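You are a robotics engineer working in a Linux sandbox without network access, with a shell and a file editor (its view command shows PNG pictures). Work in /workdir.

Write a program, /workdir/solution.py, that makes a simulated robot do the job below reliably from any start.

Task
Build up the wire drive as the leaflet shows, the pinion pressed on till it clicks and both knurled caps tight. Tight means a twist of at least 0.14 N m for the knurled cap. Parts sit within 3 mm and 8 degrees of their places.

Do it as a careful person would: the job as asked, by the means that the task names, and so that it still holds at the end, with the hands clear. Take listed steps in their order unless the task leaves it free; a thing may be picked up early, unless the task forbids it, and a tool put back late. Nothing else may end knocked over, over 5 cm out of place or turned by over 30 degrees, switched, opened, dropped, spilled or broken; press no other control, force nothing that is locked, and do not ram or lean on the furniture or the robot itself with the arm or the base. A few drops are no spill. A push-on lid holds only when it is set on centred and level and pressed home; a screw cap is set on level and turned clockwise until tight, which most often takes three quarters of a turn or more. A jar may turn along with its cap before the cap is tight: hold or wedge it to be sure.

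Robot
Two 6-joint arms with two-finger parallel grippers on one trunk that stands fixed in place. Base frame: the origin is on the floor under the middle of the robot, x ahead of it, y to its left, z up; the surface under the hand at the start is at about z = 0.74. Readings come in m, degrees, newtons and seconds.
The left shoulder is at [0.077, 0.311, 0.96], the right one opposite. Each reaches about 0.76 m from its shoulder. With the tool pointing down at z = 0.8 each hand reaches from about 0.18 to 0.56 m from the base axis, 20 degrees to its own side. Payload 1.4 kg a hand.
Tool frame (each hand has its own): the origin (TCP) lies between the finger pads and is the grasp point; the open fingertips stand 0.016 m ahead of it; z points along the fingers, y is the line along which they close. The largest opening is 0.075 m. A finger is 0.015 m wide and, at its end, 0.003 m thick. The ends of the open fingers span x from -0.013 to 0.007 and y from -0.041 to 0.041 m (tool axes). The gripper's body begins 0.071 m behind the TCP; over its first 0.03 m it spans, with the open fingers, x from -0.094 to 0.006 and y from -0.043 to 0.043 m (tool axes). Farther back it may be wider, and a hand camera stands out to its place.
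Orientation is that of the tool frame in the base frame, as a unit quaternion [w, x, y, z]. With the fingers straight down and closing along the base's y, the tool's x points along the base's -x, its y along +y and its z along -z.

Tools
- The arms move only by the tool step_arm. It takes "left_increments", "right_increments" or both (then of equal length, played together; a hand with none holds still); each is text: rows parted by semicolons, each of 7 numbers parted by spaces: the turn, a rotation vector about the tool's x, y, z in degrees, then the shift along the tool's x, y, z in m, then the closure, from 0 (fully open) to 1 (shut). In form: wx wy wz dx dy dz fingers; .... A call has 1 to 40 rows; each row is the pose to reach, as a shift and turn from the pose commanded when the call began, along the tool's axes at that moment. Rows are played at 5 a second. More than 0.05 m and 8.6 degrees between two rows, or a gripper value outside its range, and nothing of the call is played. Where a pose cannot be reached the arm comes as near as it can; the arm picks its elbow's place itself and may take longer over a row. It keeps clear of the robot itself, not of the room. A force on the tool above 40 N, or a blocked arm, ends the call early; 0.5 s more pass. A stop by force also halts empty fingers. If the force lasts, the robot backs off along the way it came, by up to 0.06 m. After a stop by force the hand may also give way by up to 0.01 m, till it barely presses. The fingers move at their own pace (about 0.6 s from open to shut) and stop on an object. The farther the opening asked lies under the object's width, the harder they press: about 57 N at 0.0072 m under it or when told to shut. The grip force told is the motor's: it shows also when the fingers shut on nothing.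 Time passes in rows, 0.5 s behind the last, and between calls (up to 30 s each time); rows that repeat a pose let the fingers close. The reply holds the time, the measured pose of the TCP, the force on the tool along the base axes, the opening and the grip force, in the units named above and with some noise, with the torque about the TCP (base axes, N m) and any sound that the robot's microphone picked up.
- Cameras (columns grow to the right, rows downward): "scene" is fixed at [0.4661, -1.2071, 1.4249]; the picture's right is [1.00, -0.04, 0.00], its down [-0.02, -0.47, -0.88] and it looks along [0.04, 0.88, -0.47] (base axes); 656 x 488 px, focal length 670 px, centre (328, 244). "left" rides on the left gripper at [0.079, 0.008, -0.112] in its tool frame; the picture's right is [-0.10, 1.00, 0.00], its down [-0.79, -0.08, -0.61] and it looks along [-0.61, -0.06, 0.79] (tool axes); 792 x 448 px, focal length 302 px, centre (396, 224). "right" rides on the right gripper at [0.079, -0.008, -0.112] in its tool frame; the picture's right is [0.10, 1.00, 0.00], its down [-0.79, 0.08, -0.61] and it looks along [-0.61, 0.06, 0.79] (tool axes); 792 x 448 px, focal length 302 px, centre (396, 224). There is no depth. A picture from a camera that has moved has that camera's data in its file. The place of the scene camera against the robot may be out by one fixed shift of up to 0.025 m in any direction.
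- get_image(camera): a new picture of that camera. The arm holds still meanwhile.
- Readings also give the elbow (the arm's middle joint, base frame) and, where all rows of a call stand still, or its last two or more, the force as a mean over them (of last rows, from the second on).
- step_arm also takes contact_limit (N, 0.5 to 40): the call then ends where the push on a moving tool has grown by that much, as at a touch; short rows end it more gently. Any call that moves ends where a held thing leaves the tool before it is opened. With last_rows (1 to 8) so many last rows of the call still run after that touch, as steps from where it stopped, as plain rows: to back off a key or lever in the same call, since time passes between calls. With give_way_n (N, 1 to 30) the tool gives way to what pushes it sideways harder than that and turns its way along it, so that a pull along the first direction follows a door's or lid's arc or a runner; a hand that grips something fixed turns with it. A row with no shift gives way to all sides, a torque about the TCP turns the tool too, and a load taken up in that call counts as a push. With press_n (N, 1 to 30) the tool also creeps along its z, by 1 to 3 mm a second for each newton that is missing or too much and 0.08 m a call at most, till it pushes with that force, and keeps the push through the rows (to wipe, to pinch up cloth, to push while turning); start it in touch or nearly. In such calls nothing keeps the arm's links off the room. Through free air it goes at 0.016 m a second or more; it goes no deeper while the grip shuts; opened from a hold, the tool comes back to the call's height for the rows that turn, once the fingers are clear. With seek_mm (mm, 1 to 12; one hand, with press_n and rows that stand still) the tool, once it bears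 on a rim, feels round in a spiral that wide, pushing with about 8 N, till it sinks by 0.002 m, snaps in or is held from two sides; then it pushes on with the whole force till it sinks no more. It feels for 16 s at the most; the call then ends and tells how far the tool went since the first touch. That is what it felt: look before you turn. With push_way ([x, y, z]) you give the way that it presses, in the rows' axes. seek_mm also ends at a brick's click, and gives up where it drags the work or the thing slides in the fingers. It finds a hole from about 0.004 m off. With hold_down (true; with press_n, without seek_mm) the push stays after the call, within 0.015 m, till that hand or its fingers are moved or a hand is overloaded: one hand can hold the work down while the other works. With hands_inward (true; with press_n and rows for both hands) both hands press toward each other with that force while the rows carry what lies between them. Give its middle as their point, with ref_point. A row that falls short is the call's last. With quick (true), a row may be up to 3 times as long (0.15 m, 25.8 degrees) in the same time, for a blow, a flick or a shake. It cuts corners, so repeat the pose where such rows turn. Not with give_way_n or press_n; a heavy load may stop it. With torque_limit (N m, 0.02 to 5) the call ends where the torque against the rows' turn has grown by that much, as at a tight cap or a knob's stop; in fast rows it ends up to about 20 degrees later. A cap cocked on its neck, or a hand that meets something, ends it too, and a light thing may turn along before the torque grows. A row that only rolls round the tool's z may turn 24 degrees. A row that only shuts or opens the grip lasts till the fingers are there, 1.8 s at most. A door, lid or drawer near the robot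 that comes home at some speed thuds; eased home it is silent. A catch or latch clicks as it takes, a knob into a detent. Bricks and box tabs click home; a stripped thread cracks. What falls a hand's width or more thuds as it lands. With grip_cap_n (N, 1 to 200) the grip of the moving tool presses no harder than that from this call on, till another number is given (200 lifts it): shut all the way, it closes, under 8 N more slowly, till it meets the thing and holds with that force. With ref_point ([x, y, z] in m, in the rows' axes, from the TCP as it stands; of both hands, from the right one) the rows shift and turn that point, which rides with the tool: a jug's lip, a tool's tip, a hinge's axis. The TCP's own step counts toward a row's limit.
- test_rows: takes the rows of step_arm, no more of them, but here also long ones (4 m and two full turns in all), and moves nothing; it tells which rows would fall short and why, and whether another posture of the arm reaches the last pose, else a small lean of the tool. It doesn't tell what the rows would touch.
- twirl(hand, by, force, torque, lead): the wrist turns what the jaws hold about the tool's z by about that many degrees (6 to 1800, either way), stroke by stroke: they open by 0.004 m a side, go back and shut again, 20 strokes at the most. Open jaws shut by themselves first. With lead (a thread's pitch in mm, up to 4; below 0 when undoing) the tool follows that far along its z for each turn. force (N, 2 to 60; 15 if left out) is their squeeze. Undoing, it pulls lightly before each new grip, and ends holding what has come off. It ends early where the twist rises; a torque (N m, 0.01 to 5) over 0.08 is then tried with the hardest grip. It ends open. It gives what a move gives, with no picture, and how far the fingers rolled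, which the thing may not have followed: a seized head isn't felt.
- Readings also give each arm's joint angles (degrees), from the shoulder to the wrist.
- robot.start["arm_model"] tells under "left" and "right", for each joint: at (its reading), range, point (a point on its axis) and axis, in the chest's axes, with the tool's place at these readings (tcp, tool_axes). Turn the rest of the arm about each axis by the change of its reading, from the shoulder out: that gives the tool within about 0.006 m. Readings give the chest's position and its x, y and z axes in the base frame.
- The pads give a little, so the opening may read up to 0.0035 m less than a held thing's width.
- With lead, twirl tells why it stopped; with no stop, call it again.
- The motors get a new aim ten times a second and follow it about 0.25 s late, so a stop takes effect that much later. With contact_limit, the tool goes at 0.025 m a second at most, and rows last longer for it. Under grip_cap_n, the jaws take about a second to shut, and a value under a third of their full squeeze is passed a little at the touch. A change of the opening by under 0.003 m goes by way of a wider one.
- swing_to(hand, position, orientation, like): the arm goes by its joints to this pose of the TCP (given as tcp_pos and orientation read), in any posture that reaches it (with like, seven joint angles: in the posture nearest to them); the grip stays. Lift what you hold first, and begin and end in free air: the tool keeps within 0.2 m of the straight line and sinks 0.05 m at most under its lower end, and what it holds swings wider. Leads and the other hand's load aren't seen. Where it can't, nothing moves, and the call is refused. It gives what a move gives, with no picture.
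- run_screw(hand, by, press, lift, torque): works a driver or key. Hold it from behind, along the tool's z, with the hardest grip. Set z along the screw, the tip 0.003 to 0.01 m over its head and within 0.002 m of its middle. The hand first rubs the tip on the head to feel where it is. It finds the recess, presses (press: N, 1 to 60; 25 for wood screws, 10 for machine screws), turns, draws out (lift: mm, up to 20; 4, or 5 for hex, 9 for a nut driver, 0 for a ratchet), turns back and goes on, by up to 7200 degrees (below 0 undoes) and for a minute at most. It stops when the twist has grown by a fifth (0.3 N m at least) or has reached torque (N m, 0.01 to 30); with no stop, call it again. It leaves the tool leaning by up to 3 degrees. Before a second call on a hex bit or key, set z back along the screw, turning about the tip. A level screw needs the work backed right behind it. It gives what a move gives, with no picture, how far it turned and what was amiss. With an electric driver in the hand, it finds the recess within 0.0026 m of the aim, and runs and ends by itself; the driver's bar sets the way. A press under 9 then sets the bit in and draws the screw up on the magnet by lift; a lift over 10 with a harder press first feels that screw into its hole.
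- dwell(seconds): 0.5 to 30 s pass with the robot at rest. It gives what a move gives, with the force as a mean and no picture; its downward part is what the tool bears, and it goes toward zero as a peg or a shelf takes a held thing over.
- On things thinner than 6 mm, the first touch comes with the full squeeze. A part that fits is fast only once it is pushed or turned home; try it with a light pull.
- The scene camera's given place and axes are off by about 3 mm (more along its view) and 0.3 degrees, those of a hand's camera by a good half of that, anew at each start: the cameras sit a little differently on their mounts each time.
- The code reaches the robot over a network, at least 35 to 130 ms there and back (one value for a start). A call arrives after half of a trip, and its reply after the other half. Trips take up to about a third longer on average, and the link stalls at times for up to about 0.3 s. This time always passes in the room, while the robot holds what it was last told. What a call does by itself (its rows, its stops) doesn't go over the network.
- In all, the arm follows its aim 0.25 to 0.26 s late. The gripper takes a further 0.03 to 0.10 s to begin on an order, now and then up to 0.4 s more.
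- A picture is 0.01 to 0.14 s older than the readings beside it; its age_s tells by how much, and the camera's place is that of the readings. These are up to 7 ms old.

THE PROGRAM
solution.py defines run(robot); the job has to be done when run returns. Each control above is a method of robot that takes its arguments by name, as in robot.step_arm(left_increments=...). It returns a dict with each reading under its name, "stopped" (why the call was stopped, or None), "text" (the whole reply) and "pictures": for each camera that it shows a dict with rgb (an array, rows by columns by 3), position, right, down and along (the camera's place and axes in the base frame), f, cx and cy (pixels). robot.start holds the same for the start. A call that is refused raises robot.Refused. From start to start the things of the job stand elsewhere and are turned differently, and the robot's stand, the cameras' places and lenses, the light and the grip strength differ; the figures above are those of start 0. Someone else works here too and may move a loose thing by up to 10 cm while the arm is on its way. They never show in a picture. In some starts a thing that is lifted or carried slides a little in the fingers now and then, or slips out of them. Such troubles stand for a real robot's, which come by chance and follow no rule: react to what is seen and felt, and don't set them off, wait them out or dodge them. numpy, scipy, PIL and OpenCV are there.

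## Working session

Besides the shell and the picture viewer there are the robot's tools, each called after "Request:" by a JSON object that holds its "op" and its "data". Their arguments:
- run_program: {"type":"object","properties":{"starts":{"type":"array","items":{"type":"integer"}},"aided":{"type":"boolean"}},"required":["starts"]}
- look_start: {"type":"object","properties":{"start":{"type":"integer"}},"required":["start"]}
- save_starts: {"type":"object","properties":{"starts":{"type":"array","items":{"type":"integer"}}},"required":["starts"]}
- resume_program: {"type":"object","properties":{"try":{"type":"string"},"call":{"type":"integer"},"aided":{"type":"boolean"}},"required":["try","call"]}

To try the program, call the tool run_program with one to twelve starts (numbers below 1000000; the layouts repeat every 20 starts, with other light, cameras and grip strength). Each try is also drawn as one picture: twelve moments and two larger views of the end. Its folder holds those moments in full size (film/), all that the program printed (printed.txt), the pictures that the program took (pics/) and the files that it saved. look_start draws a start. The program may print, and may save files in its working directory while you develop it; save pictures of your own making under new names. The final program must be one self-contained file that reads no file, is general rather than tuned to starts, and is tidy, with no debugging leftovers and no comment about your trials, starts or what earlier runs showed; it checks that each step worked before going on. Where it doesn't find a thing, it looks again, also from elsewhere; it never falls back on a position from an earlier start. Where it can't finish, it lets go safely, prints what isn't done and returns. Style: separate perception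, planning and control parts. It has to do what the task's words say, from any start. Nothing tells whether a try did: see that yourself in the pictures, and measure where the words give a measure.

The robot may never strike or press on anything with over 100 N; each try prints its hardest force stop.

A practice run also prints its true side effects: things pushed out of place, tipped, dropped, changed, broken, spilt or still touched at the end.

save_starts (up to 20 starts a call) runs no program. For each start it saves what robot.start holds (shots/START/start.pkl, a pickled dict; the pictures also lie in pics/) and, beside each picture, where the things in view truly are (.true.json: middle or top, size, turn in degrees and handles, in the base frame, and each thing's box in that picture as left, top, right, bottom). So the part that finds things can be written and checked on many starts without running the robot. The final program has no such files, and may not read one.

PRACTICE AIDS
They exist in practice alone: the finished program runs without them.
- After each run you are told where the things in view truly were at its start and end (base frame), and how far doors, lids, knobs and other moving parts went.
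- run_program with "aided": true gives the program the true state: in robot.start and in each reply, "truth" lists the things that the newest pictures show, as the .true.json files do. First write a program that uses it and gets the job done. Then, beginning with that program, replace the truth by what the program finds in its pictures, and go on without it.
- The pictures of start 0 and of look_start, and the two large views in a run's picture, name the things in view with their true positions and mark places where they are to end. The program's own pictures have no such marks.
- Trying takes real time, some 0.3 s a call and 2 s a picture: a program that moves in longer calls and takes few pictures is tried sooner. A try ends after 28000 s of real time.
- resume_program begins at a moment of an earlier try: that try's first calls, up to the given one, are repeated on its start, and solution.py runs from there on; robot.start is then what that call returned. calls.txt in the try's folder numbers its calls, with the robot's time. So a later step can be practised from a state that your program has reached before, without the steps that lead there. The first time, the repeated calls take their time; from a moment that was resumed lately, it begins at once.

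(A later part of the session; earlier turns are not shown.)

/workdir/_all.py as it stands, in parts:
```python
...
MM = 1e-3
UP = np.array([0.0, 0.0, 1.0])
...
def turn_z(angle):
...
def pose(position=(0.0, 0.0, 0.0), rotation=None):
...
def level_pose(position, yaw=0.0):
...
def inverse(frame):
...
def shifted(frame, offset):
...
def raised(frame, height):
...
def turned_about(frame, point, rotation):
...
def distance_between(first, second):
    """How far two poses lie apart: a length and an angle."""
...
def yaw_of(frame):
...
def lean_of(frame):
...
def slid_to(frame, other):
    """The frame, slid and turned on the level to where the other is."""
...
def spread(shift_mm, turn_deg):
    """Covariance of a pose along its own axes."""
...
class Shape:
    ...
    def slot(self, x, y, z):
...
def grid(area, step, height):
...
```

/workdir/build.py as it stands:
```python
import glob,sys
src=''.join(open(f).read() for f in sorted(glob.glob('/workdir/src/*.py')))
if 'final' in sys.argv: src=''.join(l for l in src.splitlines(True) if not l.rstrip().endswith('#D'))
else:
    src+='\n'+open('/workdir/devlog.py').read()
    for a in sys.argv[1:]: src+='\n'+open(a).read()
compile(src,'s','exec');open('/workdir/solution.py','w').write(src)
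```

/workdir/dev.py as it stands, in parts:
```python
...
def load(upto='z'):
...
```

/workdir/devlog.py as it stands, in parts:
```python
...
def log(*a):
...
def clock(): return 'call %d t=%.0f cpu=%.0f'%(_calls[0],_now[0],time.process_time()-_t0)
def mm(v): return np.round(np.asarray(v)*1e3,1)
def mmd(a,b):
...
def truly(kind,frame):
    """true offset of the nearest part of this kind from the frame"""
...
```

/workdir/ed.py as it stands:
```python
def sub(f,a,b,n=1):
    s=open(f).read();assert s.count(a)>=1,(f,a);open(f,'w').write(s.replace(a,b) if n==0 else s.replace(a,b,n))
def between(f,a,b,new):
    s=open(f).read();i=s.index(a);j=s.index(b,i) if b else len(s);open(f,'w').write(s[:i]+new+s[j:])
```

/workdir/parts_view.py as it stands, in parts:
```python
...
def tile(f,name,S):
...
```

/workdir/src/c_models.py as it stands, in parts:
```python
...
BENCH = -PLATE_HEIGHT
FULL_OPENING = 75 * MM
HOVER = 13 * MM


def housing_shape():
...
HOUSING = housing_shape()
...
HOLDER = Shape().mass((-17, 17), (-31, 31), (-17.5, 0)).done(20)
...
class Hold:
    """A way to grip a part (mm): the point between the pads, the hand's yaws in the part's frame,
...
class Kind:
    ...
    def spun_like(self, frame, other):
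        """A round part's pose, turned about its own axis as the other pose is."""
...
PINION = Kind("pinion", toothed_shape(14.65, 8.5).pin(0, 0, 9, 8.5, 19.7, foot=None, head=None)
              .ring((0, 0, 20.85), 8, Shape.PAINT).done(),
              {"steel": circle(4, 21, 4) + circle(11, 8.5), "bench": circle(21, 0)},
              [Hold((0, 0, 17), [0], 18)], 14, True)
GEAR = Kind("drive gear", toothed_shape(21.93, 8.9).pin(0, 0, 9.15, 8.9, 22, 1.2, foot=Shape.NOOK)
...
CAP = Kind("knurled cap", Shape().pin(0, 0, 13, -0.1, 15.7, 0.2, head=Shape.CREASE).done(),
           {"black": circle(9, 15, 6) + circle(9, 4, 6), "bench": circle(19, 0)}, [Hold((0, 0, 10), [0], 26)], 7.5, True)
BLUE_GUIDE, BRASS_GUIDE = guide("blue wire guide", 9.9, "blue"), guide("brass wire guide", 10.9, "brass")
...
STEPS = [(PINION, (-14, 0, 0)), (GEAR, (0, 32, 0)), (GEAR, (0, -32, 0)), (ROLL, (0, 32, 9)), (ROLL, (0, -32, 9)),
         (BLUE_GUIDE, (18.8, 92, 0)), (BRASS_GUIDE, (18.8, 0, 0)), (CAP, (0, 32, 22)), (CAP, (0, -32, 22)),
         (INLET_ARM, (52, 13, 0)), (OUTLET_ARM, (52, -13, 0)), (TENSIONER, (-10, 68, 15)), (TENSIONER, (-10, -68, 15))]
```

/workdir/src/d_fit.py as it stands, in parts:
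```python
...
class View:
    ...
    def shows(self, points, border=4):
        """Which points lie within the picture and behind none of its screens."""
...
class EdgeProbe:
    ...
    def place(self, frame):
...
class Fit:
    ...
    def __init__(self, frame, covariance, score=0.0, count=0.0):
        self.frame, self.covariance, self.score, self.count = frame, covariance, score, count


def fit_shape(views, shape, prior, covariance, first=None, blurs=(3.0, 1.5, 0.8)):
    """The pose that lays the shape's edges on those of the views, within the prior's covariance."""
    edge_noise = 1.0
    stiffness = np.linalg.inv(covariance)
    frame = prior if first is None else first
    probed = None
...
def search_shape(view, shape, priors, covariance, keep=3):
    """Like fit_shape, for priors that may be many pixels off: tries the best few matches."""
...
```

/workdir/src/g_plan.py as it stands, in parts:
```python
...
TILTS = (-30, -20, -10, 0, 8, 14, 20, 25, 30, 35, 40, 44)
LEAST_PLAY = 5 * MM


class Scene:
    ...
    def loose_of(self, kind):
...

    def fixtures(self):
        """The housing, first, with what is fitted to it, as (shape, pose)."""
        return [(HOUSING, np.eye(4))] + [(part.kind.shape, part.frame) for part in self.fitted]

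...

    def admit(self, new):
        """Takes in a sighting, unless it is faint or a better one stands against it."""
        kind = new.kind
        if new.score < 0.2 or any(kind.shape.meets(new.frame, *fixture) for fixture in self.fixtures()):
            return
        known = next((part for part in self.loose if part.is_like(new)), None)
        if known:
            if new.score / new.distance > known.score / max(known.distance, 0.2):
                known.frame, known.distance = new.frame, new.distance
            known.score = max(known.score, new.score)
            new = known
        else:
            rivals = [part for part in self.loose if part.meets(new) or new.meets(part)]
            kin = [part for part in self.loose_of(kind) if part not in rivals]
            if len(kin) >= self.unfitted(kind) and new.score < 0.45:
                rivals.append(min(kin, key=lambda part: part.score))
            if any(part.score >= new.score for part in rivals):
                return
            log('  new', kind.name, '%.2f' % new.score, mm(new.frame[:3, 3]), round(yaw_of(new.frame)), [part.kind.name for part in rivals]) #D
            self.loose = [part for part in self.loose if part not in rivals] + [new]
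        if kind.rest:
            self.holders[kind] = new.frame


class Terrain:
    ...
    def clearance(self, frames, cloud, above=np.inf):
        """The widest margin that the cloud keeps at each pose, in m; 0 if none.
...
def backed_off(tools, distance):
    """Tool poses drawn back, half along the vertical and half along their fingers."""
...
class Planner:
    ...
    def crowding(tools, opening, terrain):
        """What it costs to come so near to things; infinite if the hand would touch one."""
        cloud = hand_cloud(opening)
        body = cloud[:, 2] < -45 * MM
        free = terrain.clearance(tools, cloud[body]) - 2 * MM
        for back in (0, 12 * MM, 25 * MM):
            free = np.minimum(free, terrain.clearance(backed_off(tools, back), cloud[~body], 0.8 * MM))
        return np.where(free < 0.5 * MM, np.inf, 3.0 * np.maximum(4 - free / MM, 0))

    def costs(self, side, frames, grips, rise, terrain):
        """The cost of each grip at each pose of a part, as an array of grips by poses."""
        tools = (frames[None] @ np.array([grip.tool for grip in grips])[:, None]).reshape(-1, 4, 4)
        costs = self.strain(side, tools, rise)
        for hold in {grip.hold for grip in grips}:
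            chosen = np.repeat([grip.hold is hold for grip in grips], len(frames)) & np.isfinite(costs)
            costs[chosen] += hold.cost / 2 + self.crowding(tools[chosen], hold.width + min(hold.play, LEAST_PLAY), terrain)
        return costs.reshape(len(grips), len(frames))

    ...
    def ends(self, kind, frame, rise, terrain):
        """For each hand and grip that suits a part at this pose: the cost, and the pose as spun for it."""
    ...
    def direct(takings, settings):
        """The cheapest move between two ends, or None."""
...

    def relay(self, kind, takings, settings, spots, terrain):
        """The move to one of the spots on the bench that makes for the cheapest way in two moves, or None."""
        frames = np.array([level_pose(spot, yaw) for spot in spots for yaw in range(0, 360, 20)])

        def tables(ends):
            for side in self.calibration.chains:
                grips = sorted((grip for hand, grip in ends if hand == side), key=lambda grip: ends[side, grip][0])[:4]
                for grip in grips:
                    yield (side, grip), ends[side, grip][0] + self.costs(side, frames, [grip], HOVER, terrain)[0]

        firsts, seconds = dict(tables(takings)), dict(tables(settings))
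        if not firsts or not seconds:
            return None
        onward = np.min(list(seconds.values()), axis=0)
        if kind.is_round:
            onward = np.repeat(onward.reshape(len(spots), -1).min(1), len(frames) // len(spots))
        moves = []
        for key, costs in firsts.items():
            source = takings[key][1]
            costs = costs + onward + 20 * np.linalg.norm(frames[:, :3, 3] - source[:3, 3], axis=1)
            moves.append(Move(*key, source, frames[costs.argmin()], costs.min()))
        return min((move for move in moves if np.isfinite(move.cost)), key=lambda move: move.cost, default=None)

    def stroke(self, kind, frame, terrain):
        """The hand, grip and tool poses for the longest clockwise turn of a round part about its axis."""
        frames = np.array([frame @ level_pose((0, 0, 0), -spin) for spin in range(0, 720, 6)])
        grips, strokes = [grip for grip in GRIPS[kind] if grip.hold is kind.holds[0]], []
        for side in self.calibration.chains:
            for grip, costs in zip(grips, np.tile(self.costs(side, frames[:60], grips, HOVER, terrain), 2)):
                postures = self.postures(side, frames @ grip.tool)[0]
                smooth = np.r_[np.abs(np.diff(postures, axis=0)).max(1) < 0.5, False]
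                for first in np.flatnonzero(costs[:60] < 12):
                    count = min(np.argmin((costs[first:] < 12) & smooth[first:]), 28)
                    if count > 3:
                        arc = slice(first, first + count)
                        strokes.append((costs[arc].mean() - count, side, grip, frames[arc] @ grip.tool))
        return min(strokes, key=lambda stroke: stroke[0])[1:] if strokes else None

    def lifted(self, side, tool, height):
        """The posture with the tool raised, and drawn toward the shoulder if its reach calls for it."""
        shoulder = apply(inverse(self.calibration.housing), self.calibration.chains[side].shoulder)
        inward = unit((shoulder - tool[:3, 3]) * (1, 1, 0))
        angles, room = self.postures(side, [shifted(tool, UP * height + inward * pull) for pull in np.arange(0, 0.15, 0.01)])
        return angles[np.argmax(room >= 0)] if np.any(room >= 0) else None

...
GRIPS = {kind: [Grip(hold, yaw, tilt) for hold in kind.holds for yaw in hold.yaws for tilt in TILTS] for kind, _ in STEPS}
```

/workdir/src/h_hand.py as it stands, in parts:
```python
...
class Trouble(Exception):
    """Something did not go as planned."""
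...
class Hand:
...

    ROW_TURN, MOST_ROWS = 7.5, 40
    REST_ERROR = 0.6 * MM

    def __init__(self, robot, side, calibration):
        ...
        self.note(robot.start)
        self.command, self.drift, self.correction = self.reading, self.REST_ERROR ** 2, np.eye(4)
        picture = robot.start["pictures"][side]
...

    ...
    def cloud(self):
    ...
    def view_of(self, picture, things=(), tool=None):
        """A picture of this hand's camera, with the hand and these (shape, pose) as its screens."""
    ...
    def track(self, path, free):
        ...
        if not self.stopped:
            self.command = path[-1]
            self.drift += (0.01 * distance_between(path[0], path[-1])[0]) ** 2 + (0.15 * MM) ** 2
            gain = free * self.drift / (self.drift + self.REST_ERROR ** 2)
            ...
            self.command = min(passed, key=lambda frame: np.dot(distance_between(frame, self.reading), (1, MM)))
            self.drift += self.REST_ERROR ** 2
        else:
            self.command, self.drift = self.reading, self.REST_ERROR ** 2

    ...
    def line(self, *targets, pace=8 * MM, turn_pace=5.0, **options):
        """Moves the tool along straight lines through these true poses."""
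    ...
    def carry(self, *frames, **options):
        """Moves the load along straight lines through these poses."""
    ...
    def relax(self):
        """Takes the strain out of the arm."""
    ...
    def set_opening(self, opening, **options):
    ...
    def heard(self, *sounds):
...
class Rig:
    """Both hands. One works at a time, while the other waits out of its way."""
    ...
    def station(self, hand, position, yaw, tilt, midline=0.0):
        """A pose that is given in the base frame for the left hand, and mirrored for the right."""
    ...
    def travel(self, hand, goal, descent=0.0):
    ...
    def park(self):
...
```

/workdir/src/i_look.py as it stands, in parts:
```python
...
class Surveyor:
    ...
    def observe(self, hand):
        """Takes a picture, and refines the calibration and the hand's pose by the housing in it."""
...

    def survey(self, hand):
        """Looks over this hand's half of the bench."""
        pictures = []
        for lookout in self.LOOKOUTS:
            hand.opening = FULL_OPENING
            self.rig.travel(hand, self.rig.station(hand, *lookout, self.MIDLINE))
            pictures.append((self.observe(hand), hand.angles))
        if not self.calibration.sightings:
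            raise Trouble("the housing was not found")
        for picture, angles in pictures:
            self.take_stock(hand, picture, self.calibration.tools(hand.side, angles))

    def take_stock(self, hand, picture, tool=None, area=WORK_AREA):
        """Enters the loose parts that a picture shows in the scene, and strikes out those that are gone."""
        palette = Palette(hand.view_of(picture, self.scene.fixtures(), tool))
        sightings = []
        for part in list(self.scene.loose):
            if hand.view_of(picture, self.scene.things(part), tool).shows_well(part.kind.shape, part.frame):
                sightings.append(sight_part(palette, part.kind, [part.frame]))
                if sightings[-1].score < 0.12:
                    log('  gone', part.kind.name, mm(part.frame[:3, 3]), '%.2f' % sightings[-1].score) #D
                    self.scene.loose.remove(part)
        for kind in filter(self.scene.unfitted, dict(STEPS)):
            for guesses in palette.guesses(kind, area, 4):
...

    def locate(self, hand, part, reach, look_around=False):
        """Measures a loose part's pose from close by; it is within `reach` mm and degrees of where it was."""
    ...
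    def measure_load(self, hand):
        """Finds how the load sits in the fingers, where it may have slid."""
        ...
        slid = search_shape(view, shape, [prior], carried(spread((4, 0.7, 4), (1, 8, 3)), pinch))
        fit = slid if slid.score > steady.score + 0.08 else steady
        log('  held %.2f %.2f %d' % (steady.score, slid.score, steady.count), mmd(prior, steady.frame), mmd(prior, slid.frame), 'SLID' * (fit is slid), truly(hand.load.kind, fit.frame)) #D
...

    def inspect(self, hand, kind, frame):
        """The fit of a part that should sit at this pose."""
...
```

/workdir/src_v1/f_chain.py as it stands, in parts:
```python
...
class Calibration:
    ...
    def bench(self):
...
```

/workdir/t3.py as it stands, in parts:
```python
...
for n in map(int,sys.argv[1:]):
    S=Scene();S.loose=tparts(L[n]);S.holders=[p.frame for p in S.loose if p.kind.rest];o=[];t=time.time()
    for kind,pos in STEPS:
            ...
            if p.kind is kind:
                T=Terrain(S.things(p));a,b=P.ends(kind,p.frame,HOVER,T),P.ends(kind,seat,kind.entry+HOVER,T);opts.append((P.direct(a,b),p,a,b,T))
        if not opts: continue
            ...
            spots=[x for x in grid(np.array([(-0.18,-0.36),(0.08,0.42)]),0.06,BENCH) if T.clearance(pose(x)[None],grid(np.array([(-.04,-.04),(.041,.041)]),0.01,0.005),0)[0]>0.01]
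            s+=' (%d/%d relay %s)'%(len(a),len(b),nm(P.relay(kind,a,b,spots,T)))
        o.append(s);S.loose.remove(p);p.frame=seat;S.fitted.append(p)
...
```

```bash
cd /workdir && python - <<'E'
from ed import *
# ---- models
f='src/c_models.py'
sub(f,'HOVER = 13 * MM\n','HOVER = 13 * MM\nTHREAD_LENGTH, THREAD_PITCH = 5 * MM, 1.25 * MM\n')
sub(f,'[Hold((0, 0, 10), [0], 26)], 7.5, True)','[Hold((0, 0, 11), [0], 26)], 7, True)')
sub(f,'(CAP, (0, 32, 22)), (CAP, (0, -32, 22))','(CAP, (0, 32, 22.6)), (CAP, (0, -32, 22.6))')
sub(f,'[Hold((0, 0, 17), [0], 18)], 14, True)','[Hold((0, 0, 17.5), [0], 18)], 14, True)')
# ---- hand
f='src/h_hand.py'
sub(f,'REST_ERROR = 0.6 * MM','REST_ERROR = 2 * MM')
sub(f,'self.command, self.drift, self.correction = self.reading, self.REST_ERROR ** 2, np.eye(4)','self.command, self.drift, self.correction = self.reading, (0.7 * MM) ** 2, np.eye(4)')
sub(f,'self.drift += (0.01 * distance_between(path[0], path[-1])[0]) ** 2 + (0.15 * MM) ** 2','self.drift += (0.06 * MM) ** 2')
sub(f,'''            self.drift += self.REST_ERROR ** 2
''','''            self.drift += (1 * MM) ** 2
''')
# ---- plan
f='src/g_plan.py'
between(f,'    def fixtures(self):','    def admit(','''    def fixtures(self, without=None):
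        """The housing, first, with what is fitted to it, as (shape, pose)."""
        return [(HOUSING, np.eye(4))] + [(part.kind.shape, part.frame) for part in self.fitted if part is not without]

    def things(self, without=None):
        holders = [(HOLDER, frame) for frame in self.holders.values()]
        loose = [(part.kind.shape, part.frame) for part in self.loose if part is not without]
        return self.fixtures(without) + holders + loose

''')
between(f,'        body = cloud[:, 2] < -45 * MM','    def costs(','''        body = cloud[:, 2] < -25 * MM
        free = terrain.clearance(tools, cloud[body]) - 2 * MM
        for back in (0, 12 * MM, 25 * MM):
            free = np.minimum(free, terrain.clearance(backed_off(tools, back), cloud[~body], 0.8 * MM))
        return np.where(free < 0.5 * MM, np.inf, 3.0 * np.maximum(4 - free / MM, 0))

''')
between(f,'    def stroke(','    def lifted(','''    def stroke(self, cap, terrain):
        """The longest clockwise turn of a cap about its axis: the hand, the tool's pose at
        the start, and the angle; or None."""
        frames = np.array([cap @ level_pose((0, 0, 0), -spin) for spin in range(0, 720, 6)])
        grips, strokes = GRIPS[CAP], []
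        for side in self.calibration.chains:
            for grip, costs in zip(grips, np.tile(self.costs(side, frames[:60], grips, HOVER, terrain), 2)):
                postures = self.postures(side, frames @ grip.tool)[0]
                smooth = np.r_[np.abs(np.diff(postures, axis=0)).max(1) < 0.5, False]
                for first in np.flatnonzero(costs[:60] < 12):
                    count = min(np.argmin((costs[first:] < 12) & smooth[first:]), 28)
                    if count > 6:
                        strokes.append((costs[first:first + count].mean() - count, side, frames[first] @ grip.tool, 6 * count - 6))
        return min(strokes, key=lambda stroke: stroke[0])[1:] if strokes else None

''')
sub(f,'''    def relay(self, kind, takings, settings, spots, terrain):
        """The move to one of the spots on the bench that makes for the cheapest way in two moves, or None."""
''','''    def relay(self, kind, takings, settings, terrain):
        """The move to a free spot on the bench that makes for the cheapest way in two moves, or None."""
        room = grid(np.array([(-0.02, -0.02), (0.021, 0.021)]), 0.005, 0.02)
        spots = [spot for spot in grid(RELAY_AREA, 0.06, BENCH) if terrain.clearance(pose(spot)[None], room)[0] > 0.01]
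''')
sub(f,'''            costs = costs + onward + 20 * np''','''            costs = costs + onward + cramped + 20 * np''')
sub(f,'''        moves = []
        for key, costs in firsts.items():''','''        cramped = np.where(terrain.clearance(frames, kind.shape.cloud + UP * 1 * MM, 0.0) > 10 * MM, 0, np.inf)
        moves = []
        for key, costs in firsts.items():''')
sub(f,'LEAST_PLAY = 5 * MM\n','LEAST_PLAY = 5 * MM\nRELAY_AREA = np.array([(-0.14, -0.34), (0.05, 0.42)])\n')
# ---- look
f='src/i_look.py'
between(f,'    def survey(','    def take_stock(','''    def survey(self, hand):
        """Looks over this hand's half of the bench."""
        pictures = [(self.look_out(hand, lookout), hand.angles) for lookout in self.LOOKOUTS]
        if not self.calibration.sightings:
            raise Trouble("the housing was not found")
        for picture, angles in pictures:
            self.take_stock(hand, picture, self.calibration.tools(hand.side, angles))

    def look_out(self, hand, lookout):
        hand.opening = FULL_OPENING
        self.rig.travel(hand, self.rig.station(hand, *lookout, self.MIDLINE))
        return self.observe(hand)

    def search(self, kind):
        """Looks from one place after another, till a loose part of this kind shows."""
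        for hand in sorted(self.rig.hands.values(), key=lambda hand: hand is not self.rig.active):
            for lookout in self.LOOKOUTS:
                self.take_stock(hand, self.look_out(hand, lookout))
                if self.scene.loose_of(kind):
                    return
        raise Trouble("the part was not found")

''')
sub(f,'fit = slid if slid.score > steady.score + 0.08 else steady','fit = slid if slid.beats(steady) else steady')
between(f,'    def inspect(',None,'''    def inspect(self, hand, part, frame):
        """The fit of a part that should sit at this pose."""
        view, shape = hand.view_of(self.observe(hand), self.scene.things(part)), part.kind.shape
        near = fit_shape([view], shape, frame, spread(1, (0.7, 0.7, 3)))
        far = search_shape(view, shape, [frame], spread(4, 6))
        log('  inspect %.2f %.2f %d' % (near.score, far.score, near.count), mmd(frame, near.frame), mmd(frame, far.frame), truly(part.kind, frame)) #D
        return far if far.beats(near) else near
''')
sub('src/d_fit.py','''frame, covariance, score, count


def fit_shape''','''frame, covariance, score, count

    def beats(self, other):
        """Whether it is borne out clearly better than the other fit."""
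        return self.score > other.score + 0.04 + 4 / max(self.count, 1)


def fit_shape''')
E
cat > src/j_work.py <<'E'
# ----------------------------------------------------------------------------
# Control: picking parts up, setting them down and fitting them
# ----------------------------------------------------------------------------

class Fitter:
    LOOK_DISTANCE = 45 * MM
    # Where to aim, in mm from a seat, at each try to get a part onto it.
    AIMS = ((-0.3, 0), (-0.3, 0), (-2, 0), (1.2, 0), (-0.3, 1.6), (-0.3, -1.6), (-3, 0))
    # For the caps: the squeeze in N; and the twists in N m, with the joints' friction, that end a
    # stroke and that a tight cap must stand.
    CAP_GRIP, STROKE_TWIST, TIGHT_TWIST = 28, 0.25, 0.32

    def __init__(self, rig, surveyor):
        self.rig, self.surveyor, self.scene, self.planner = rig, surveyor, rig.scene, rig.planner

    def approach(self, part, move):
        """Brings the hand to where it sees the part closely, and looks."""
        hand, tool = self.rig.hands[move.side], move.source @ move.grip.tool
        hand.opening = self.planner.opening(tool, move.grip.hold, self.rig.terrain(part))
        self.rig.travel(hand, backed_off(tool, self.LOOK_DISTANCE))
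        self.surveyor.locate(hand, part, 5, look_around=True)
        source = part.kind.spun_like(part.frame, move.source)
        if np.isinf(self.planner.costs(move.side, source[None], [move.grip], part.rise, self.rig.terrain(part))):
            raise Trouble("the grip does not suit the part as it lies")

    def pick(self, part, move):
        hand, hold = self.rig.hands[move.side], move.grip.hold

        def source():
            return part.kind.spun_like(part.frame, move.source)

        hand.opening = opening = self.planner.opening(source() @ move.grip.tool, hold, self.rig.terrain(part))
        hand.line(backed_off(source() @ move.grip.tool, 22 * MM), free=True)
        self.surveyor.locate(hand, part, 2)
        target = source() @ move.grip.tool
        hand.line(backed_off(target, 14 * MM), target, pace=4 * MM, contact_limit=15)
        log('  at grip', mmd(target, hand.tool)) #D
        if distance_between(hand.tool, target)[0] < 3.5 * MM:
            hand.set_opening(0.0, grip_cap_n=200)
            if abs(hand.gap + 1.3 * MM - hold.width) < 2.5 * MM:
                self.scene.loose.remove(part)
                part.frame = source()
                hand.load, hand.hold, hand.held = part, hold, inverse(hand.tool) @ part.frame
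                hand.held[1, 3] = inverse(move.grip.tool)[1, 3]
                self.surveyor.measure_load(hand)
                hand.line(raised(hand.tool, part.rise), pace=5 * MM, free=True, contact_limit=25)
                return
            hand.set_opening(opening)
        self.withdraw(hand)
        raise Trouble("the fingers missed the part")

    def withdraw(self, hand):
        hand.line(backed_off(hand.tool, 8 * MM), backed_off(hand.tool, 32 * MM), pace=6 * MM, free=True)

    def release(self, hand):
        """Lets go of the load and draws back. Returns the part, with the pose it was left in."""
        hand.relax()
        part, hand.load = hand.load, None
        part.frame = hand.tool @ hand.held
        hand.set_opening(self.planner.opening(hand.tool, hand.hold, self.rig.terrain()))
        self.withdraw(hand)
        return part

    def put_down(self, hand, frame):
        """Sets the load down on the bench, or a guide in its holder."""
        if hand.load.kind.rest:
            self.lower(hand, frame)
        else:
            self.rig.travel(hand, raised(frame, HOVER) @ inverse(hand.held))
            self.surveyor.measure_load(hand)
            hand.correction = np.eye(4)
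            hand.carry(raised(frame, 5 * MM), raised(frame, -3 * MM), pace=3 * MM, contact_limit=12)
        part = self.release(hand)
        part.frame = slid_to(frame, part.frame)
        self.scene.loose.append(part)

    def align(self, hand, aim):
        """Brings the load to just over its pin or slot."""
        entry, goal = hand.load.kind.entry, aim
        for _ in range(3):
            hand.carry(raised(goal, entry + 8 * MM), raised(goal, entry + 4 * MM), pace=3 * MM, free=True)
            self.surveyor.measure_load(hand)
            log('  aligned', mmd(aim, hand.load_frame)) #D
            if np.linalg.norm((hand.load_frame - aim)[:2, 3]) < 1.3 * MM and lean_of(hand.load_frame) < 2:
                return

    def lower(self, hand, seat):
        """Gets the load down its pin or into its slot, trying around the place if it lands on a rim.
        A pinion or a cap is only set on."""
        kind = hand.load.kind
        self.rig.travel(hand, raised(seat, kind.entry + HOVER) @ inverse(hand.held))
        self.surveyor.measure_load(hand)
        for offset in self.AIMS:
            aim = shifted(seat, np.r_[offset, 0] * MM)
            self.align(hand, aim)
            hand.carry(raised(aim, kind.entry - (4.5 if kind is CAP else 7) * MM), pace=2 * MM, contact_limit=14)
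            self.surveyor.measure_load(hand)
            across, height = np.linalg.norm((hand.load_frame - seat)[:2, 3]), (hand.load_frame - seat)[2, 3]
            log('  entered', mmd(seat, hand.load_frame)) #D
            if kind is CAP and across < 1.6 * MM and height < kind.entry - 1 * MM:
                return
            if height < kind.entry - 2.5 * MM:
                if kind in (PINION, CAP):
                    return
                hand.carry(raised(seat, -2 * MM), pace=3 * MM, contact_limit=15)
                log('  down', mmd(seat, hand.load_frame)) #D
                if (hand.load_frame - seat)[2, 3] < 3.5 * MM:
                    return
            hand.line(raised(hand.tool, 6 * MM), pace=3 * MM, free=True)
        raise Trouble("the part does not go onto its seat")

    def press_home(self, hand, seat):
        """Presses harder step by step till the load clicks."""
        for depth in (2, 5, 8, 11, 14):
            hand.carry(raised(seat, -depth * MM), pace=2 * MM, contact_limit=30)
            if hand.heard("snap", "click"):
                return
        raise Trouble("the pinion did not click home")

    def fit(self, hand, seat):
        kind = hand.load.kind
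        self.lower(hand, seat @ level_pose((0, 0, 0), 3 * kind.swing))
        if kind is PINION:
            self.press_home(hand, seat)
        if kind.swing:
            hand.carry(raised(seat, 0.5 * MM) @ level_pose((0, 0, 0), -kind.swing), turn_pace=1.5)
        part, rest = self.release(hand), raised(seat, THREAD_LENGTH * (kind is CAP))
        fit = self.surveyor.inspect(hand, part, rest)
        part.frame = fit.frame
        if self.sits(fit, rest):
            self.scene.fitted.append(part)
            return part
        if fit.score > 0.4:
            self.scene.loose.append(part)
        raise Trouble("the part does not sit right")

    @staticmethod
    def sits(fit, seat):
        length, angle = distance_between(seat, fit.frame)
        return fit.score > 0.4 and length < 2.5 * MM and angle < 5

    def tighten(self, cap, seat):
        """Screws a cap down, stroke by stroke, till it stands a firm twist."""
        stroke = self.planner.stroke(seat, self.rig.terrain(cap))
        if not stroke:
            raise Trouble("no grip suits the cap")
        side, start, sweep = stroke
        log('STROKE', side, sweep, clock()) #D
        hand, opening = self.rig.hands[side], CAP.holds[0].width + 8 * MM
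        hand.opening = opening
        self.rig.travel(hand, backed_off(raised(start, THREAD_LENGTH), 25 * MM))
        height = self.surveyor.inspect(hand, cap, cap.frame).frame[2, 3] - seat[2, 3]

        def wind(angle, **options):
            now = -yaw_of(hand.tool @ inverse(start))
            angles = np.linspace(now, angle, 2 + int(abs(angle - now) / 6.5))[1:]
            tools = [turned_about(raised(start, height - 0.5 * MM), seat[:3, 3], turn_z(-a)) for a in angles]
            return hand.line(*tools, pace=4 * MM, **{"turn_pace": 7, **options})

        resists, twist = False, 0.0
        for _ in range(int(1.3 * 360 * THREAD_LENGTH / THREAD_PITCH / sweep) + 3):
            wind(0, free=True)
            hand.set_opening(0.0, grip_cap_n=self.CAP_GRIP)
            if resists:
                wind(24, turn_pace=2.5)
                twist, resists = hand.torque[2], False
            else:
                resists = not wind(sweep, torque_limit=self.STROKE_TWIST)
                height = max(0.0, height - THREAD_PITCH * sweep / 360)
            hand.set_opening(opening)
            if twist > self.TIGHT_TWIST:
                break
        self.withdraw(hand)
        fit = self.surveyor.inspect(hand, cap, raised(seat, height))
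        cap.frame = fit.frame
        if twist <= self.TIGHT_TWIST or not self.sits(fit, seat):
            raise Trouble("the cap is not tight")
E
cat > src/k_job.py <<'E'


# ----------------------------------------------------------------------------
# The job: survey the bench, then fetch and fit each part in the leaflet's order
# ----------------------------------------------------------------------------

class Job:
    MOST_ATTEMPTS = 10
    RELAY_COST = 15

    def __init__(self, robot):
        self.rig = Rig(robot)
        self.scene, self.planner = self.rig.scene, self.rig.planner
        self.surveyor = Surveyor(self.rig)
        self.fitter = Fitter(self.rig, self.surveyor)

    def survey(self):
        for hand in self.rig.hands.values():
            self.surveyor.survey(hand)
        for part in self.scene.loose: log('have', part.kind.name, '%.2f' % part.score, mm(part.frame[:3, 3]), round(yaw_of(part.frame)), truly(part.kind, part.frame)) #D

    def plan(self, kind, seat):
        """A part, and the cheapest move that brings it to the seat or else to a handier place."""
        plans = []
        for part in self.scene.loose_of(kind):
            terrain = self.rig.terrain(part)
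            takings = self.planner.ends(kind, part.frame, part.rise, terrain)
            settings = self.planner.ends(kind, seat, kind.entry + HOVER, terrain)
            move = self.planner.direct(takings, settings)
            if move:
                plans.append((move.cost, part, move))
            if not kind.rest and (not move or move.cost > 2 * self.RELAY_COST):
                move = self.planner.relay(kind, takings, settings, terrain)
                if move:
                    plans.append((move.cost + self.RELAY_COST, part, move))
        if not plans:
            raise Trouble("no grip suits the part")
        return min(plans, key=lambda plan: plan[0])[1:]

    def install(self, kind, seat):
        """Fetches a part and fits it, by way of a place on the bench if need be."""
        for _ in range(3):
            if not self.scene.loose_of(kind):
                self.surveyor.search(kind)
            part, move = self.plan(kind, seat)
            hand = self.rig.hands[move.side]
            log('STEP', kind.name, move.side, 'hold', kind.holds.index(move.grip.hold), move.grip.yaw, move.grip.tilt, 'yaws', round(yaw_of(move.source)), round(yaw_of(move.target)), 'from', mm(move.source[:3, 3]), 'to', mm(move.target[:3, 3]), 'cost', round(move.cost), clock()) #D
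            self.fitter.approach(part, move)
            self.fitter.pick(part, move)
            if np.allclose(move.target[:3, 3], seat[:3, 3]):
                return self.fitter.fit(hand, move.target)
            self.fitter.put_down(hand, move.target)
        raise Trouble("the part cannot be brought to its seat")

    def free_hand(self):
        """After a trouble: puts back what the hand still holds, or lets go and draws back."""
        hand = self.rig.active
        if hand and hand.load:
            hand.line(raised(hand.tool, 30 * MM), pace=5 * MM, contact_limit=25)
            self.fitter.put_down(hand, hand.load.frame)
        elif hand and not hand.opening:
            hand.set_opening(hand.gap + 8 * MM)
            self.fitter.withdraw(hand)

    def persist(self, action, *arguments):
        for _ in range(self.MOST_ATTEMPTS):
            try:
                self.free_hand()
                return action(*arguments)
            except Trouble as trouble:
                log('TROUBLE', trouble, clock()) #D
                last = trouble
                if 'not found' in str(trouble) or 'no grip' in str(trouble): break #D
        raise last


def run(robot):
    job = Job(robot)
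    job.survey()
    for kind, position in STEPS:
        seat = pose(np.array(position) * MM)
        part = job.persist(job.install, kind, seat)
        if kind is CAP:
            job.persist(job.fitter.tighten, part, seat)
    job.rig.park()
E
sed -i '1,2d' src/k_job.py; printf '\n\n' >> src/j_work.py; printf '\n\n' >> src/i_look.py; tail -c 200 src/h_hand.py | cat -A | tail -4
sed -i 's/S.holders=\[p.frame for p in S.loose if p.kind.rest\]/S.holders={p.kind:p.frame for p in S.loose if p.kind.rest}/; s/P.relay(kind,a,b,spots,T)/P.relay(kind,a,b,T)/; /spots=\[x for/d; s/P.ends(kind,p.frame,HOVER,T)/P.ends(kind,p.frame,p.rise,T)/' t3.py
export OMP_NUM_THREADS=1 OPENBLAS_NUM_THREADS=1; (timeout 500 python t3.py 0 1 2 3 4 5 6 7 8 9 > t3a.out 2>&1 & sleep 2; timeout 500 python t3.py 10 11 12 13 14 15 16 17 18 19 > t3b.out 2>&1; wait); cat t3a.out t3b.out
```

```text
            self.travel(self.active, self.station(self.active, *self.PARKING))$
        self.active = None$
$
$
0 7s pinp:r h0 y0 t20 c4 | drig:l h0 y0 t25 c5 | drig:l h0 y0 t35 c7 | feer:r h0 y0 t30 c6 | feer:l h0 y0 t35 c7 | blug:r h0 y0 t35 c9 | brag:r h1 y0 t20 c12 | knuc:l h0 y0 t25 c5 | knuc:l h0 y0 t35 c7 | inla:r h2 y42 t30 c14 | outa:r h0 y0 t30 c14 | tent:r h1 y40 t25 c16 | tent:r h1 y30 t8 c14
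1 6s pinp:r h0 y0 t-10 c7 | drig:l h0 y0 t25 c5 | drig:l h0 y0 t35 c7 | feer:l h0 y0 t25 c6 | feer:l h0 y0 t35 c7 | blug:r h0 y0 t35 c9 | brag:r h1 y0 t20 c12 | knuc:l h0 y0 t25 c5 | knuc:l h0 y0 t35 c7 | inla:r h2 y42 t30 c13 | outa:r h0 y0 t30 c14 | tent:r h0 y0 t35 c11 | tent:r h1 y60 t8 c12
2 7s pinp:r h0 y0 t25 c5 | drig:l h0 y0 t25 c5 | drig:l h0 y0 t35 c7 | feer:l h0 y0 t25 c6 | feer:l h0 y0 t35 c7 | blug:r h0 y0 t35 c9 | brag:r h1 y0 t20 c12 | knuc:l h0 y0 t25 c5 | knuc:l h0 y0 t35 c7 | outa:r h0 y0 t44 c22 | tent:r h0 y0 t35 c12 | tent:r h1 y60 t25 c17
3 8s pinp:r h0 y0 t20 c5 | drig:l h0 y0 t25 c5 | drig:r h0 y0 t30 c6 | feer:l h0 y0 t25 c6 | feer:l h0 y0 t35 c7 | blug:r h0 y0 t35 c9 | brag:r h1 y0 t20 c12 | knuc:l h0 y0 t25 c5 | knuc:l h0 y0 t35 c7 | inla:r h2 y42 t30 c15 | outa:r h0 y0 t44 c25 | tent:r h0 y0 t35 c12 | tent:r h0 y0 t20 c13
4 10s pinp:r h0 y0 t25 c5 | drig:l h0 y0 t25 c5 | drig:l h0 y0 t35 c7 | feer:l h0 y0 t25 c6 | feer:l h0 y0 t35 c7 | blug:r h0 y0 t35 c9 | brag:r h1 y0 t20 c12 | knuc:l h0 y0 t25 c5 | knuc:l h0 y0 t35 c7 | inla:NONE (0/10 relay NONE) | outa:r h0 y0 t25 c13 | tent:r h0 y0 t35 c12 | tent:r h1 y60 t20 c14
5 10s pinp:NONE (0/16 relay NONE) | drig:r h0 y0 t25 c5 | drig:l h0 y0 t35 c7 | feer:l h0 y0 t30 c7 | feer:l h0 y0 t35 c8 | blug:r h0 y0 t35 c9 | brag:r h1 y0 t20 c12 | knuc:l h0 y0 t25 c5 | knuc:l h0 y0 t40 c11 | inla:r h0 y0 t35 c15 | outa:r h0 y0 t25 c13 | tent:r h0 y0 t35 c12 | tent:r h0 y0 t25 c9
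6 8s pinp:l h0 y0 t25 c5 | drig:l h0 y0 t25 c5 | drig:l h0 y0 t35 c7 | feer:r h0 y0 t20 c4 | feer:l h0 y0 t35 c7 | blug:r h0 y0 t35 c9 | brag:r h1 y0 t20 c12 | knuc:l h0 y0 t25 c5 | knuc:l h0 y0 t35 c7 | inla:r h0 y0 t44 c22 | outa:r h0 y0 t25 c13 | tent:r h0 y0 t35 c12 | tent:r h1 y60 t14 c13
7 7s pinp:r h0 y0 t20 c4 | drig:r h0 y0 t25 c5 | drig:l h0 y0 t35 c7 | feer:l h0 y0 t25 c6 | feer:l h0 y0 t35 c7 | blug:r h0 y0 t35 c9 | brag:r h1 y0 t20 c12 | knuc:l h0 y0 t30 c6 | knuc:l h0 y0 t35 c7 | inla:r h2 y42 t30 c14 | outa:r h0 y0 t44 c22 | tent:r h0 y0 t35 c12 | tent:r h1 y60 t8 c12
8 8s pinp:r h0 y0 t20 c4 | drig:l h0 y0 t25 c5 | drig:l h0 y0 t35 c7 | feer:r h0 y0 t20 c5 | feer:l h0 y0 t35 c7 | blug:r h0 y0 t35 c9 | brag:r h1 y0 t20 c12 | knuc:l h0 y0 t25 c5 | knuc:l h0 y0 t35 c7 | inla:r h2 y42 t40 c24 | outa:r h1 y78 t35 c12 | tent:r h0 y0 t35 c12 | tent:r h0 y0 t25 c9
9 8s pinp:l h0 y0 t25 c5 | drig:r h0 y0 t20 c5 | drig:l h0 y0 t35 c7 | feer:l h0 y0 t25 c6 | feer:l h0 y0 t35 c7 | blug:r h0 y0 t35 c9 | brag:r h1 y0 t20 c12 | knuc:l h0 y0 t25 c5 | knuc:l h0 y0 t35 c7 | inla:r h0 y0 t35 c15 | outa:r h0 y0 t25 c13 | tent:r h0 y0 t35 c12 | tent:r h1 y60 t8 c12
10 9s pinp:l h0 y0 t25 c5 | drig:r h0 y0 t20 c5 | drig:l h0 y0 t35 c7 | feer:l h0 y0 t30 c7 | feer:l h0 y0 t40 c19 | blug:r h0 y0 t35 c9 | brag:r h1 y0 t20 c12 | knuc:l h0 y0 t25 c5 | knuc:l h0 y0 t35 c7 | inla:r h2 y42 t40 c24 | outa:r h0 y0 t35 c19 | tent:r h0 y0 t35 c12 | tent:r h1 y60 t8 c12
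11 8s pinp:l h0 y0 t25 c5 | drig:r h0 y0 t20 c5 | drig:l h0 y0 t35 c7 | feer:l h0 y0 t25 c6 | feer:l h0 y0 t35 c7 | blug:r h0 y0 t35 c9 | brag:r h1 y0 t20 c12 | knuc:l h0 y0 t25 c5 | knuc:l h0 y0 t35 c7 | inla:r h2 y42 t30 c14 | outa:r h0 y0 t30 c14 | tent:r h0 y0 t35 c12 | tent:r h0 y0 t25 c9
12 8s pinp:l h0 y0 t25 c5 | drig:r h0 y0 t20 c5 | drig:l h0 y0 t35 c7 | feer:l h0 y0 t25 c6 | feer:l h0 y0 t35 c7 | blug:r h0 y0 t35 c9 | brag:r h1 y0 t20 c12 | knuc:l h0 y0 t25 c5 | knuc:l h0 y0 t40 c11 | inla:r h0 y0 t35 c21 | outa:r h0 y0 t30 c15 | tent:r h0 y0 t35 c11 | tent:r h0 y0 t25 c9
13 9s pinp:r h0 y0 t20 c4 | drig:l h0 y0 t25 c5 | drig:l h0 y0 t35 c7 | feer:l h0 y0 t25 c6 | feer:l h0 y0 t35 c7 | blug:r h0 y0 t35 c9 | brag:r h1 y0 t20 c12 | knuc:l h0 y0 t25 c5 | knuc:l h0 y0 t35 c7 | inla:r h2 y42 t30 c15 | outa:NONE (0/9 relay NONE) | tent:r h0 y0 t35 c11 | tent:r h1 y60 t8 c12
14 9s pinp:l h0 y0 t25 c5 | drig:r h0 y0 t25 c5 | drig:l h0 y0 t35 c7 | feer:r h0 y0 t25 c5 | feer:l h0 y0 t35 c7 | blug:r h0 y0 t35 c9 | brag:r h1 y0 t20 c12 | knuc:l h0 y0 t25 c5 | knuc:l h0 y0 t35 c10 | inla:r h0 y0 t35 c15 | outa:r h0 y0 t25 c13 | tent:r h0 y0 t35 c12 | tent:r h0 y0 t20 c12
15 8s pinp:l h0 y0 t25 c5 | drig:l h0 y0 t25 c5 | drig:l h0 y0 t35 c7 | feer:r h0 y0 t20 c4 | feer:l h0 y0 t35 c7 | blug:r h0 y0 t35 c9 | brag:r h1 y0 t20 c12 | knuc:l h0 y0 t25 c5 | knuc:l h0 y0 t35 c7 | inla:r h2 y42 t30 c23 | outa:r h1 y78 t35 c12 | tent:r h0 y0 t35 c12 | tent:r h1 y60 t8 c12
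16 8s pinp:r h0 y0 t25 c5 | drig:l h0 y0 t25 c5 | drig:r h0 y0 t30 c6 | feer:l h0 y0 t25 c6 | feer:l h0 y0 t35 c7 | blug:r h0 y0 t35 c9 | brag:r h1 y0 t20 c12 | knuc:l h0 y0 t25 c5 | knuc:l h0 y0 t35 c7 | inla:r h0 y0 t35 c15 | outa:r h0 y0 t40 c20 | tent:r h0 y0 t35 c11 | tent:r h0 y0 t25 c9
17 6s pinp:r h0 y0 t14 c3 | drig:r h0 y0 t25 c5 | drig:l h0 y0 t35 c7 | feer:l h0 y0 t35 c8 | blug:r h0 y0 t35 c9 | brag:r h2 y-90 t-10 c11 | knuc:l h0 y0 t25 c5 | knuc:l h0 y0 t35 c7 | inla:r h2 y42 t30 c13 | outa:r h0 y0 t25 c13 | tent:r h0 y0 t35 c12 | tent:r h0 y0 t20 c11
18 8s pinp:r h0 y0 t14 c3 | drig:r h0 y0 t20 c5 | drig:l h0 y0 t35 c7 | feer:l h0 y0 t25 c6 | feer:l h0 y0 t35 c7 | blug:r h0 y0 t35 c9 | brag:r h1 y0 t20 c12 | knuc:l h0 y0 t25 c5 | knuc:l h0 y0 t35 c7 | inla:r h0 y0 t35 c15 | outa:NONE (0/9 relay NONE) | tent:r h0 y0 t35 c12 | tent:r h0 y0 t25 c9
19 9s pinp:NONE (0/16 relay NONE) | drig:r h0 y0 t25 c5 | drig:r h0 y0 t30 c6 | feer:l h0 y0 t25 c6 | feer:l h0 y0 t35 c9 | blug:r h0 y0 t35 c9 | brag:r h1 y0 t20 c12 | knuc:l h0 y0 t25 c5 | knuc:l h0 y0 t35 c7 | inla:r h0 y0 t35 c15 | outa:r h0 y0 t40 c19 | tent:r h0 y0 t35 c12 | tent:r h0 y0 t25 c9
```

```bash
cd /workdir && python build.py
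```

```text
(no output)
```

Request:
{"op": "run_program", "data": {"starts": [0,3,8], "aided": true}}

```text
start 0: the program ran to its end; ended at 1088 s after 548 calls; force stops 0; side effects: none; picture: runs/018_start0/film.png
truly, at the start (base frame, m): brass wire guide middle [0.49, -0.235, 0.766], turned -90.0 degrees; blue wire guide middle [0.49, -0.295, 0.766], turned -90.0 degrees; drive gear middle [0.429, 0.21, 0.751], turned -58.0 degrees; feed roll middle [0.441, 0.043, 0.746], turned -86.0 degrees; inlet pressure arm middle [0.632, -0.236, 0.756], turned -100.0 degrees; tensioner middle [0.452, -0.426, 0.751], turned 146.0 degrees; drive gear middle [0.525, 0.18, 0.751], turned -112.0 degrees; feed roll middle [0.592, 0.178, 0.746], turned -76.0 degrees; outlet pressure arm middle [0.625, -0.413, 0.756], turned -111.0 degrees; tensioner middle [0.556, -0.295, 0.751], turned 156.0 degrees; motor pinion middle [0.438, 0.101, 0.75], turned -95.0 degrees; knurled cap middle [0.47, 0.285, 0.748], turned -114.0 degrees; knurled cap middle [0.658, 0.375, 0.748], turned -64.0 degrees
truly, at the end (base frame, m): brass wire guide middle [0.539, -0.05, 0.817], turned -90.0 degrees; blue wire guide middle [0.539, 0.042, 0.817], turned -90.0 degrees; drive gear middle [0.52, -0.082, 0.819], turned -86.0 degrees; feed roll middle [0.52, -0.082, 0.823], turned -94.0 degrees; inlet pressure arm middle [0.56, -0.009, 0.824], turned -90.0 degrees; tensioner middle [0.555, -0.119, 0.834], turned -90.0 degrees; drive gear middle [0.52, -0.018, 0.819], turned -130.0 degrees; feed roll middle [0.52, -0.018, 0.823], turned -116.0 degrees; outlet pressure arm middle [0.56, -0.092, 0.824], turned -90.0 degrees; tensioner middle [0.555, 0.017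, 0.834], turned -91.0 degrees; motor pinion middle [0.506, -0.05, 0.819], turned -115.0 degrees; knurled cap middle [0.52, -0.018, 0.839], turned -153.0 degrees; knurled cap middle [0.52, -0.082, 0.839], turned -114.0 degrees

start 3: the program ran to its end; ended at 1435 s after 832 calls; force stops 0; side effects: none; picture: runs/018_start3/film.png
truly, at the start (base frame, m): brass wire guide middle [0.49, -0.235, 0.766], turned -90.0 degrees; blue wire guide middle [0.49, -0.295, 0.766], turned -90.0 degrees; drive gear middle [0.545, 0.119, 0.751], turned -81.0 degrees; feed roll middle [0.627, 0.133, 0.746], turned -82.0 degrees; inlet pressure arm middle [0.572, -0.27, 0.756], turned -77.0 degrees; tensioner middle [0.417, -0.287, 0.751], turned -152.0 degrees; drive gear middle [0.387, 0.185, 0.751], turned -107.0 degrees; feed roll middle [0.569, 0.217, 0.746], turned -107.0 degrees; outlet pressure arm middle [0.708, -0.339, 0.756], turned -70.0 degrees; tensioner middle [0.564, -0.389, 0.751], turned 165.0 degrees; motor pinion middle [0.435, 0.119, 0.75], turned -95.0 degrees; knurled cap middle [0.474, 0.238, 0.748], turned -96.0 degrees; knurled cap middle [0.546, 0.303, 0.748], turned -94.0 degrees
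truly, at the end (base frame, m): brass wire guide middle [0.539, -0.05, 0.817], turned -90.0 degrees; blue wire guide middle [0.539, 0.042, 0.817], turned -90.0 degrees; drive gear middle [0.52, -0.018, 0.819], turned -101.0 degrees; feed roll middle [0.519, -0.082, 0.823], turned -102.0 degrees; inlet pressure arm middle [0.56, -0.008, 0.824], turned -90.0 degrees; tensioner middle [0.555, 0.017, 0.834], turned -91.0 degrees; drive gear middle [0.52, -0.082, 0.819], turned -138.0 degrees; feed roll middle [0.52, -0.018, 0.823], turned -157.0 degrees; outlet pressure arm middle [0.56, -0.092, 0.824], turned -90.0 degrees; tensioner middle [0.555, -0.118, 0.834], turned -90.0 degrees; motor pinion middle [0.506, -0.05, 0.819], turned -115.0 degrees; knurled cap middle [0.52, -0.082, 0.839], turned -140.0 degrees; knurled cap middle [0.52, -0.018, 0.839], turned -149.0 degrees

start 8: the program ran to its end; ended at 1004 s after 505 calls; force stops 0; side effects: none; picture: runs/018_start8/film.png
truly, at the start (base frame, m): brass wire guide middle [0.49, -0.235, 0.766], turned -90.0 degrees; blue wire guide middle [0.49, -0.295, 0.766], turned -90.0 degrees; drive gear middle [0.564, 0.17, 0.751], turned -108.0 degrees; feed roll middle [0.433, 0.012, 0.746], turned -84.0 degrees; inlet pressure arm middle [0.702, -0.264, 0.756], turned -117.0 degrees; tensioner middle [0.353, -0.272, 0.751], turned -146.0 degrees; drive gear middle [0.45, 0.286, 0.751], turned -68.0 degrees; feed roll middle [0.631, 0.254, 0.746], turned -80.0 degrees; outlet pressure arm middle [0.603, -0.289, 0.756], turned -128.0 degrees; tensioner middle [0.463, -0.397, 0.751], turned 176.0 degrees; motor pinion middle [0.438, 0.107, 0.75], turned -126.0 degrees; knurled cap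 middle [0.576, 0.274, 0.748], turned -79.0 degrees; knurled cap middle [0.461, 0.356, 0.748], turned -98.0 degrees
truly, at the end (base frame, m): brass wire guide middle [0.539, -0.05, 0.817], turned -91.0 degrees; blue wire guide middle [0.539, 0.042, 0.817], turned -90.0 degrees; drive gear middle [0.52, -0.082, 0.819], turned -138.0 degrees; feed roll middle [0.519, -0.018, 0.823], turned -65.0 degrees; inlet pressure arm middle [0.561, -0.008, 0.824], turned -92.0 degrees; tensioner middle [0.555, -0.118, 0.834], turned -90.0 degrees; drive gear middle [0.52, -0.018, 0.819], turned -99.0 degrees; feed roll middle [0.519, -0.082, 0.823], turned -118.0 degrees; outlet pressure arm middle [0.559, -0.092, 0.824], turned -90.0 degrees; tensioner middle [0.555, 0.018, 0.834], turned -90.0 degrees; motor pinion middle [0.506, -0.05, 0.819], turned -145.0 degrees; knurled cap middle [0.52, -0.082, 0.839], turned -145.0 degrees; knurled cap middle [0.52, -0.018, 0.839], turned -158.0 degrees
```

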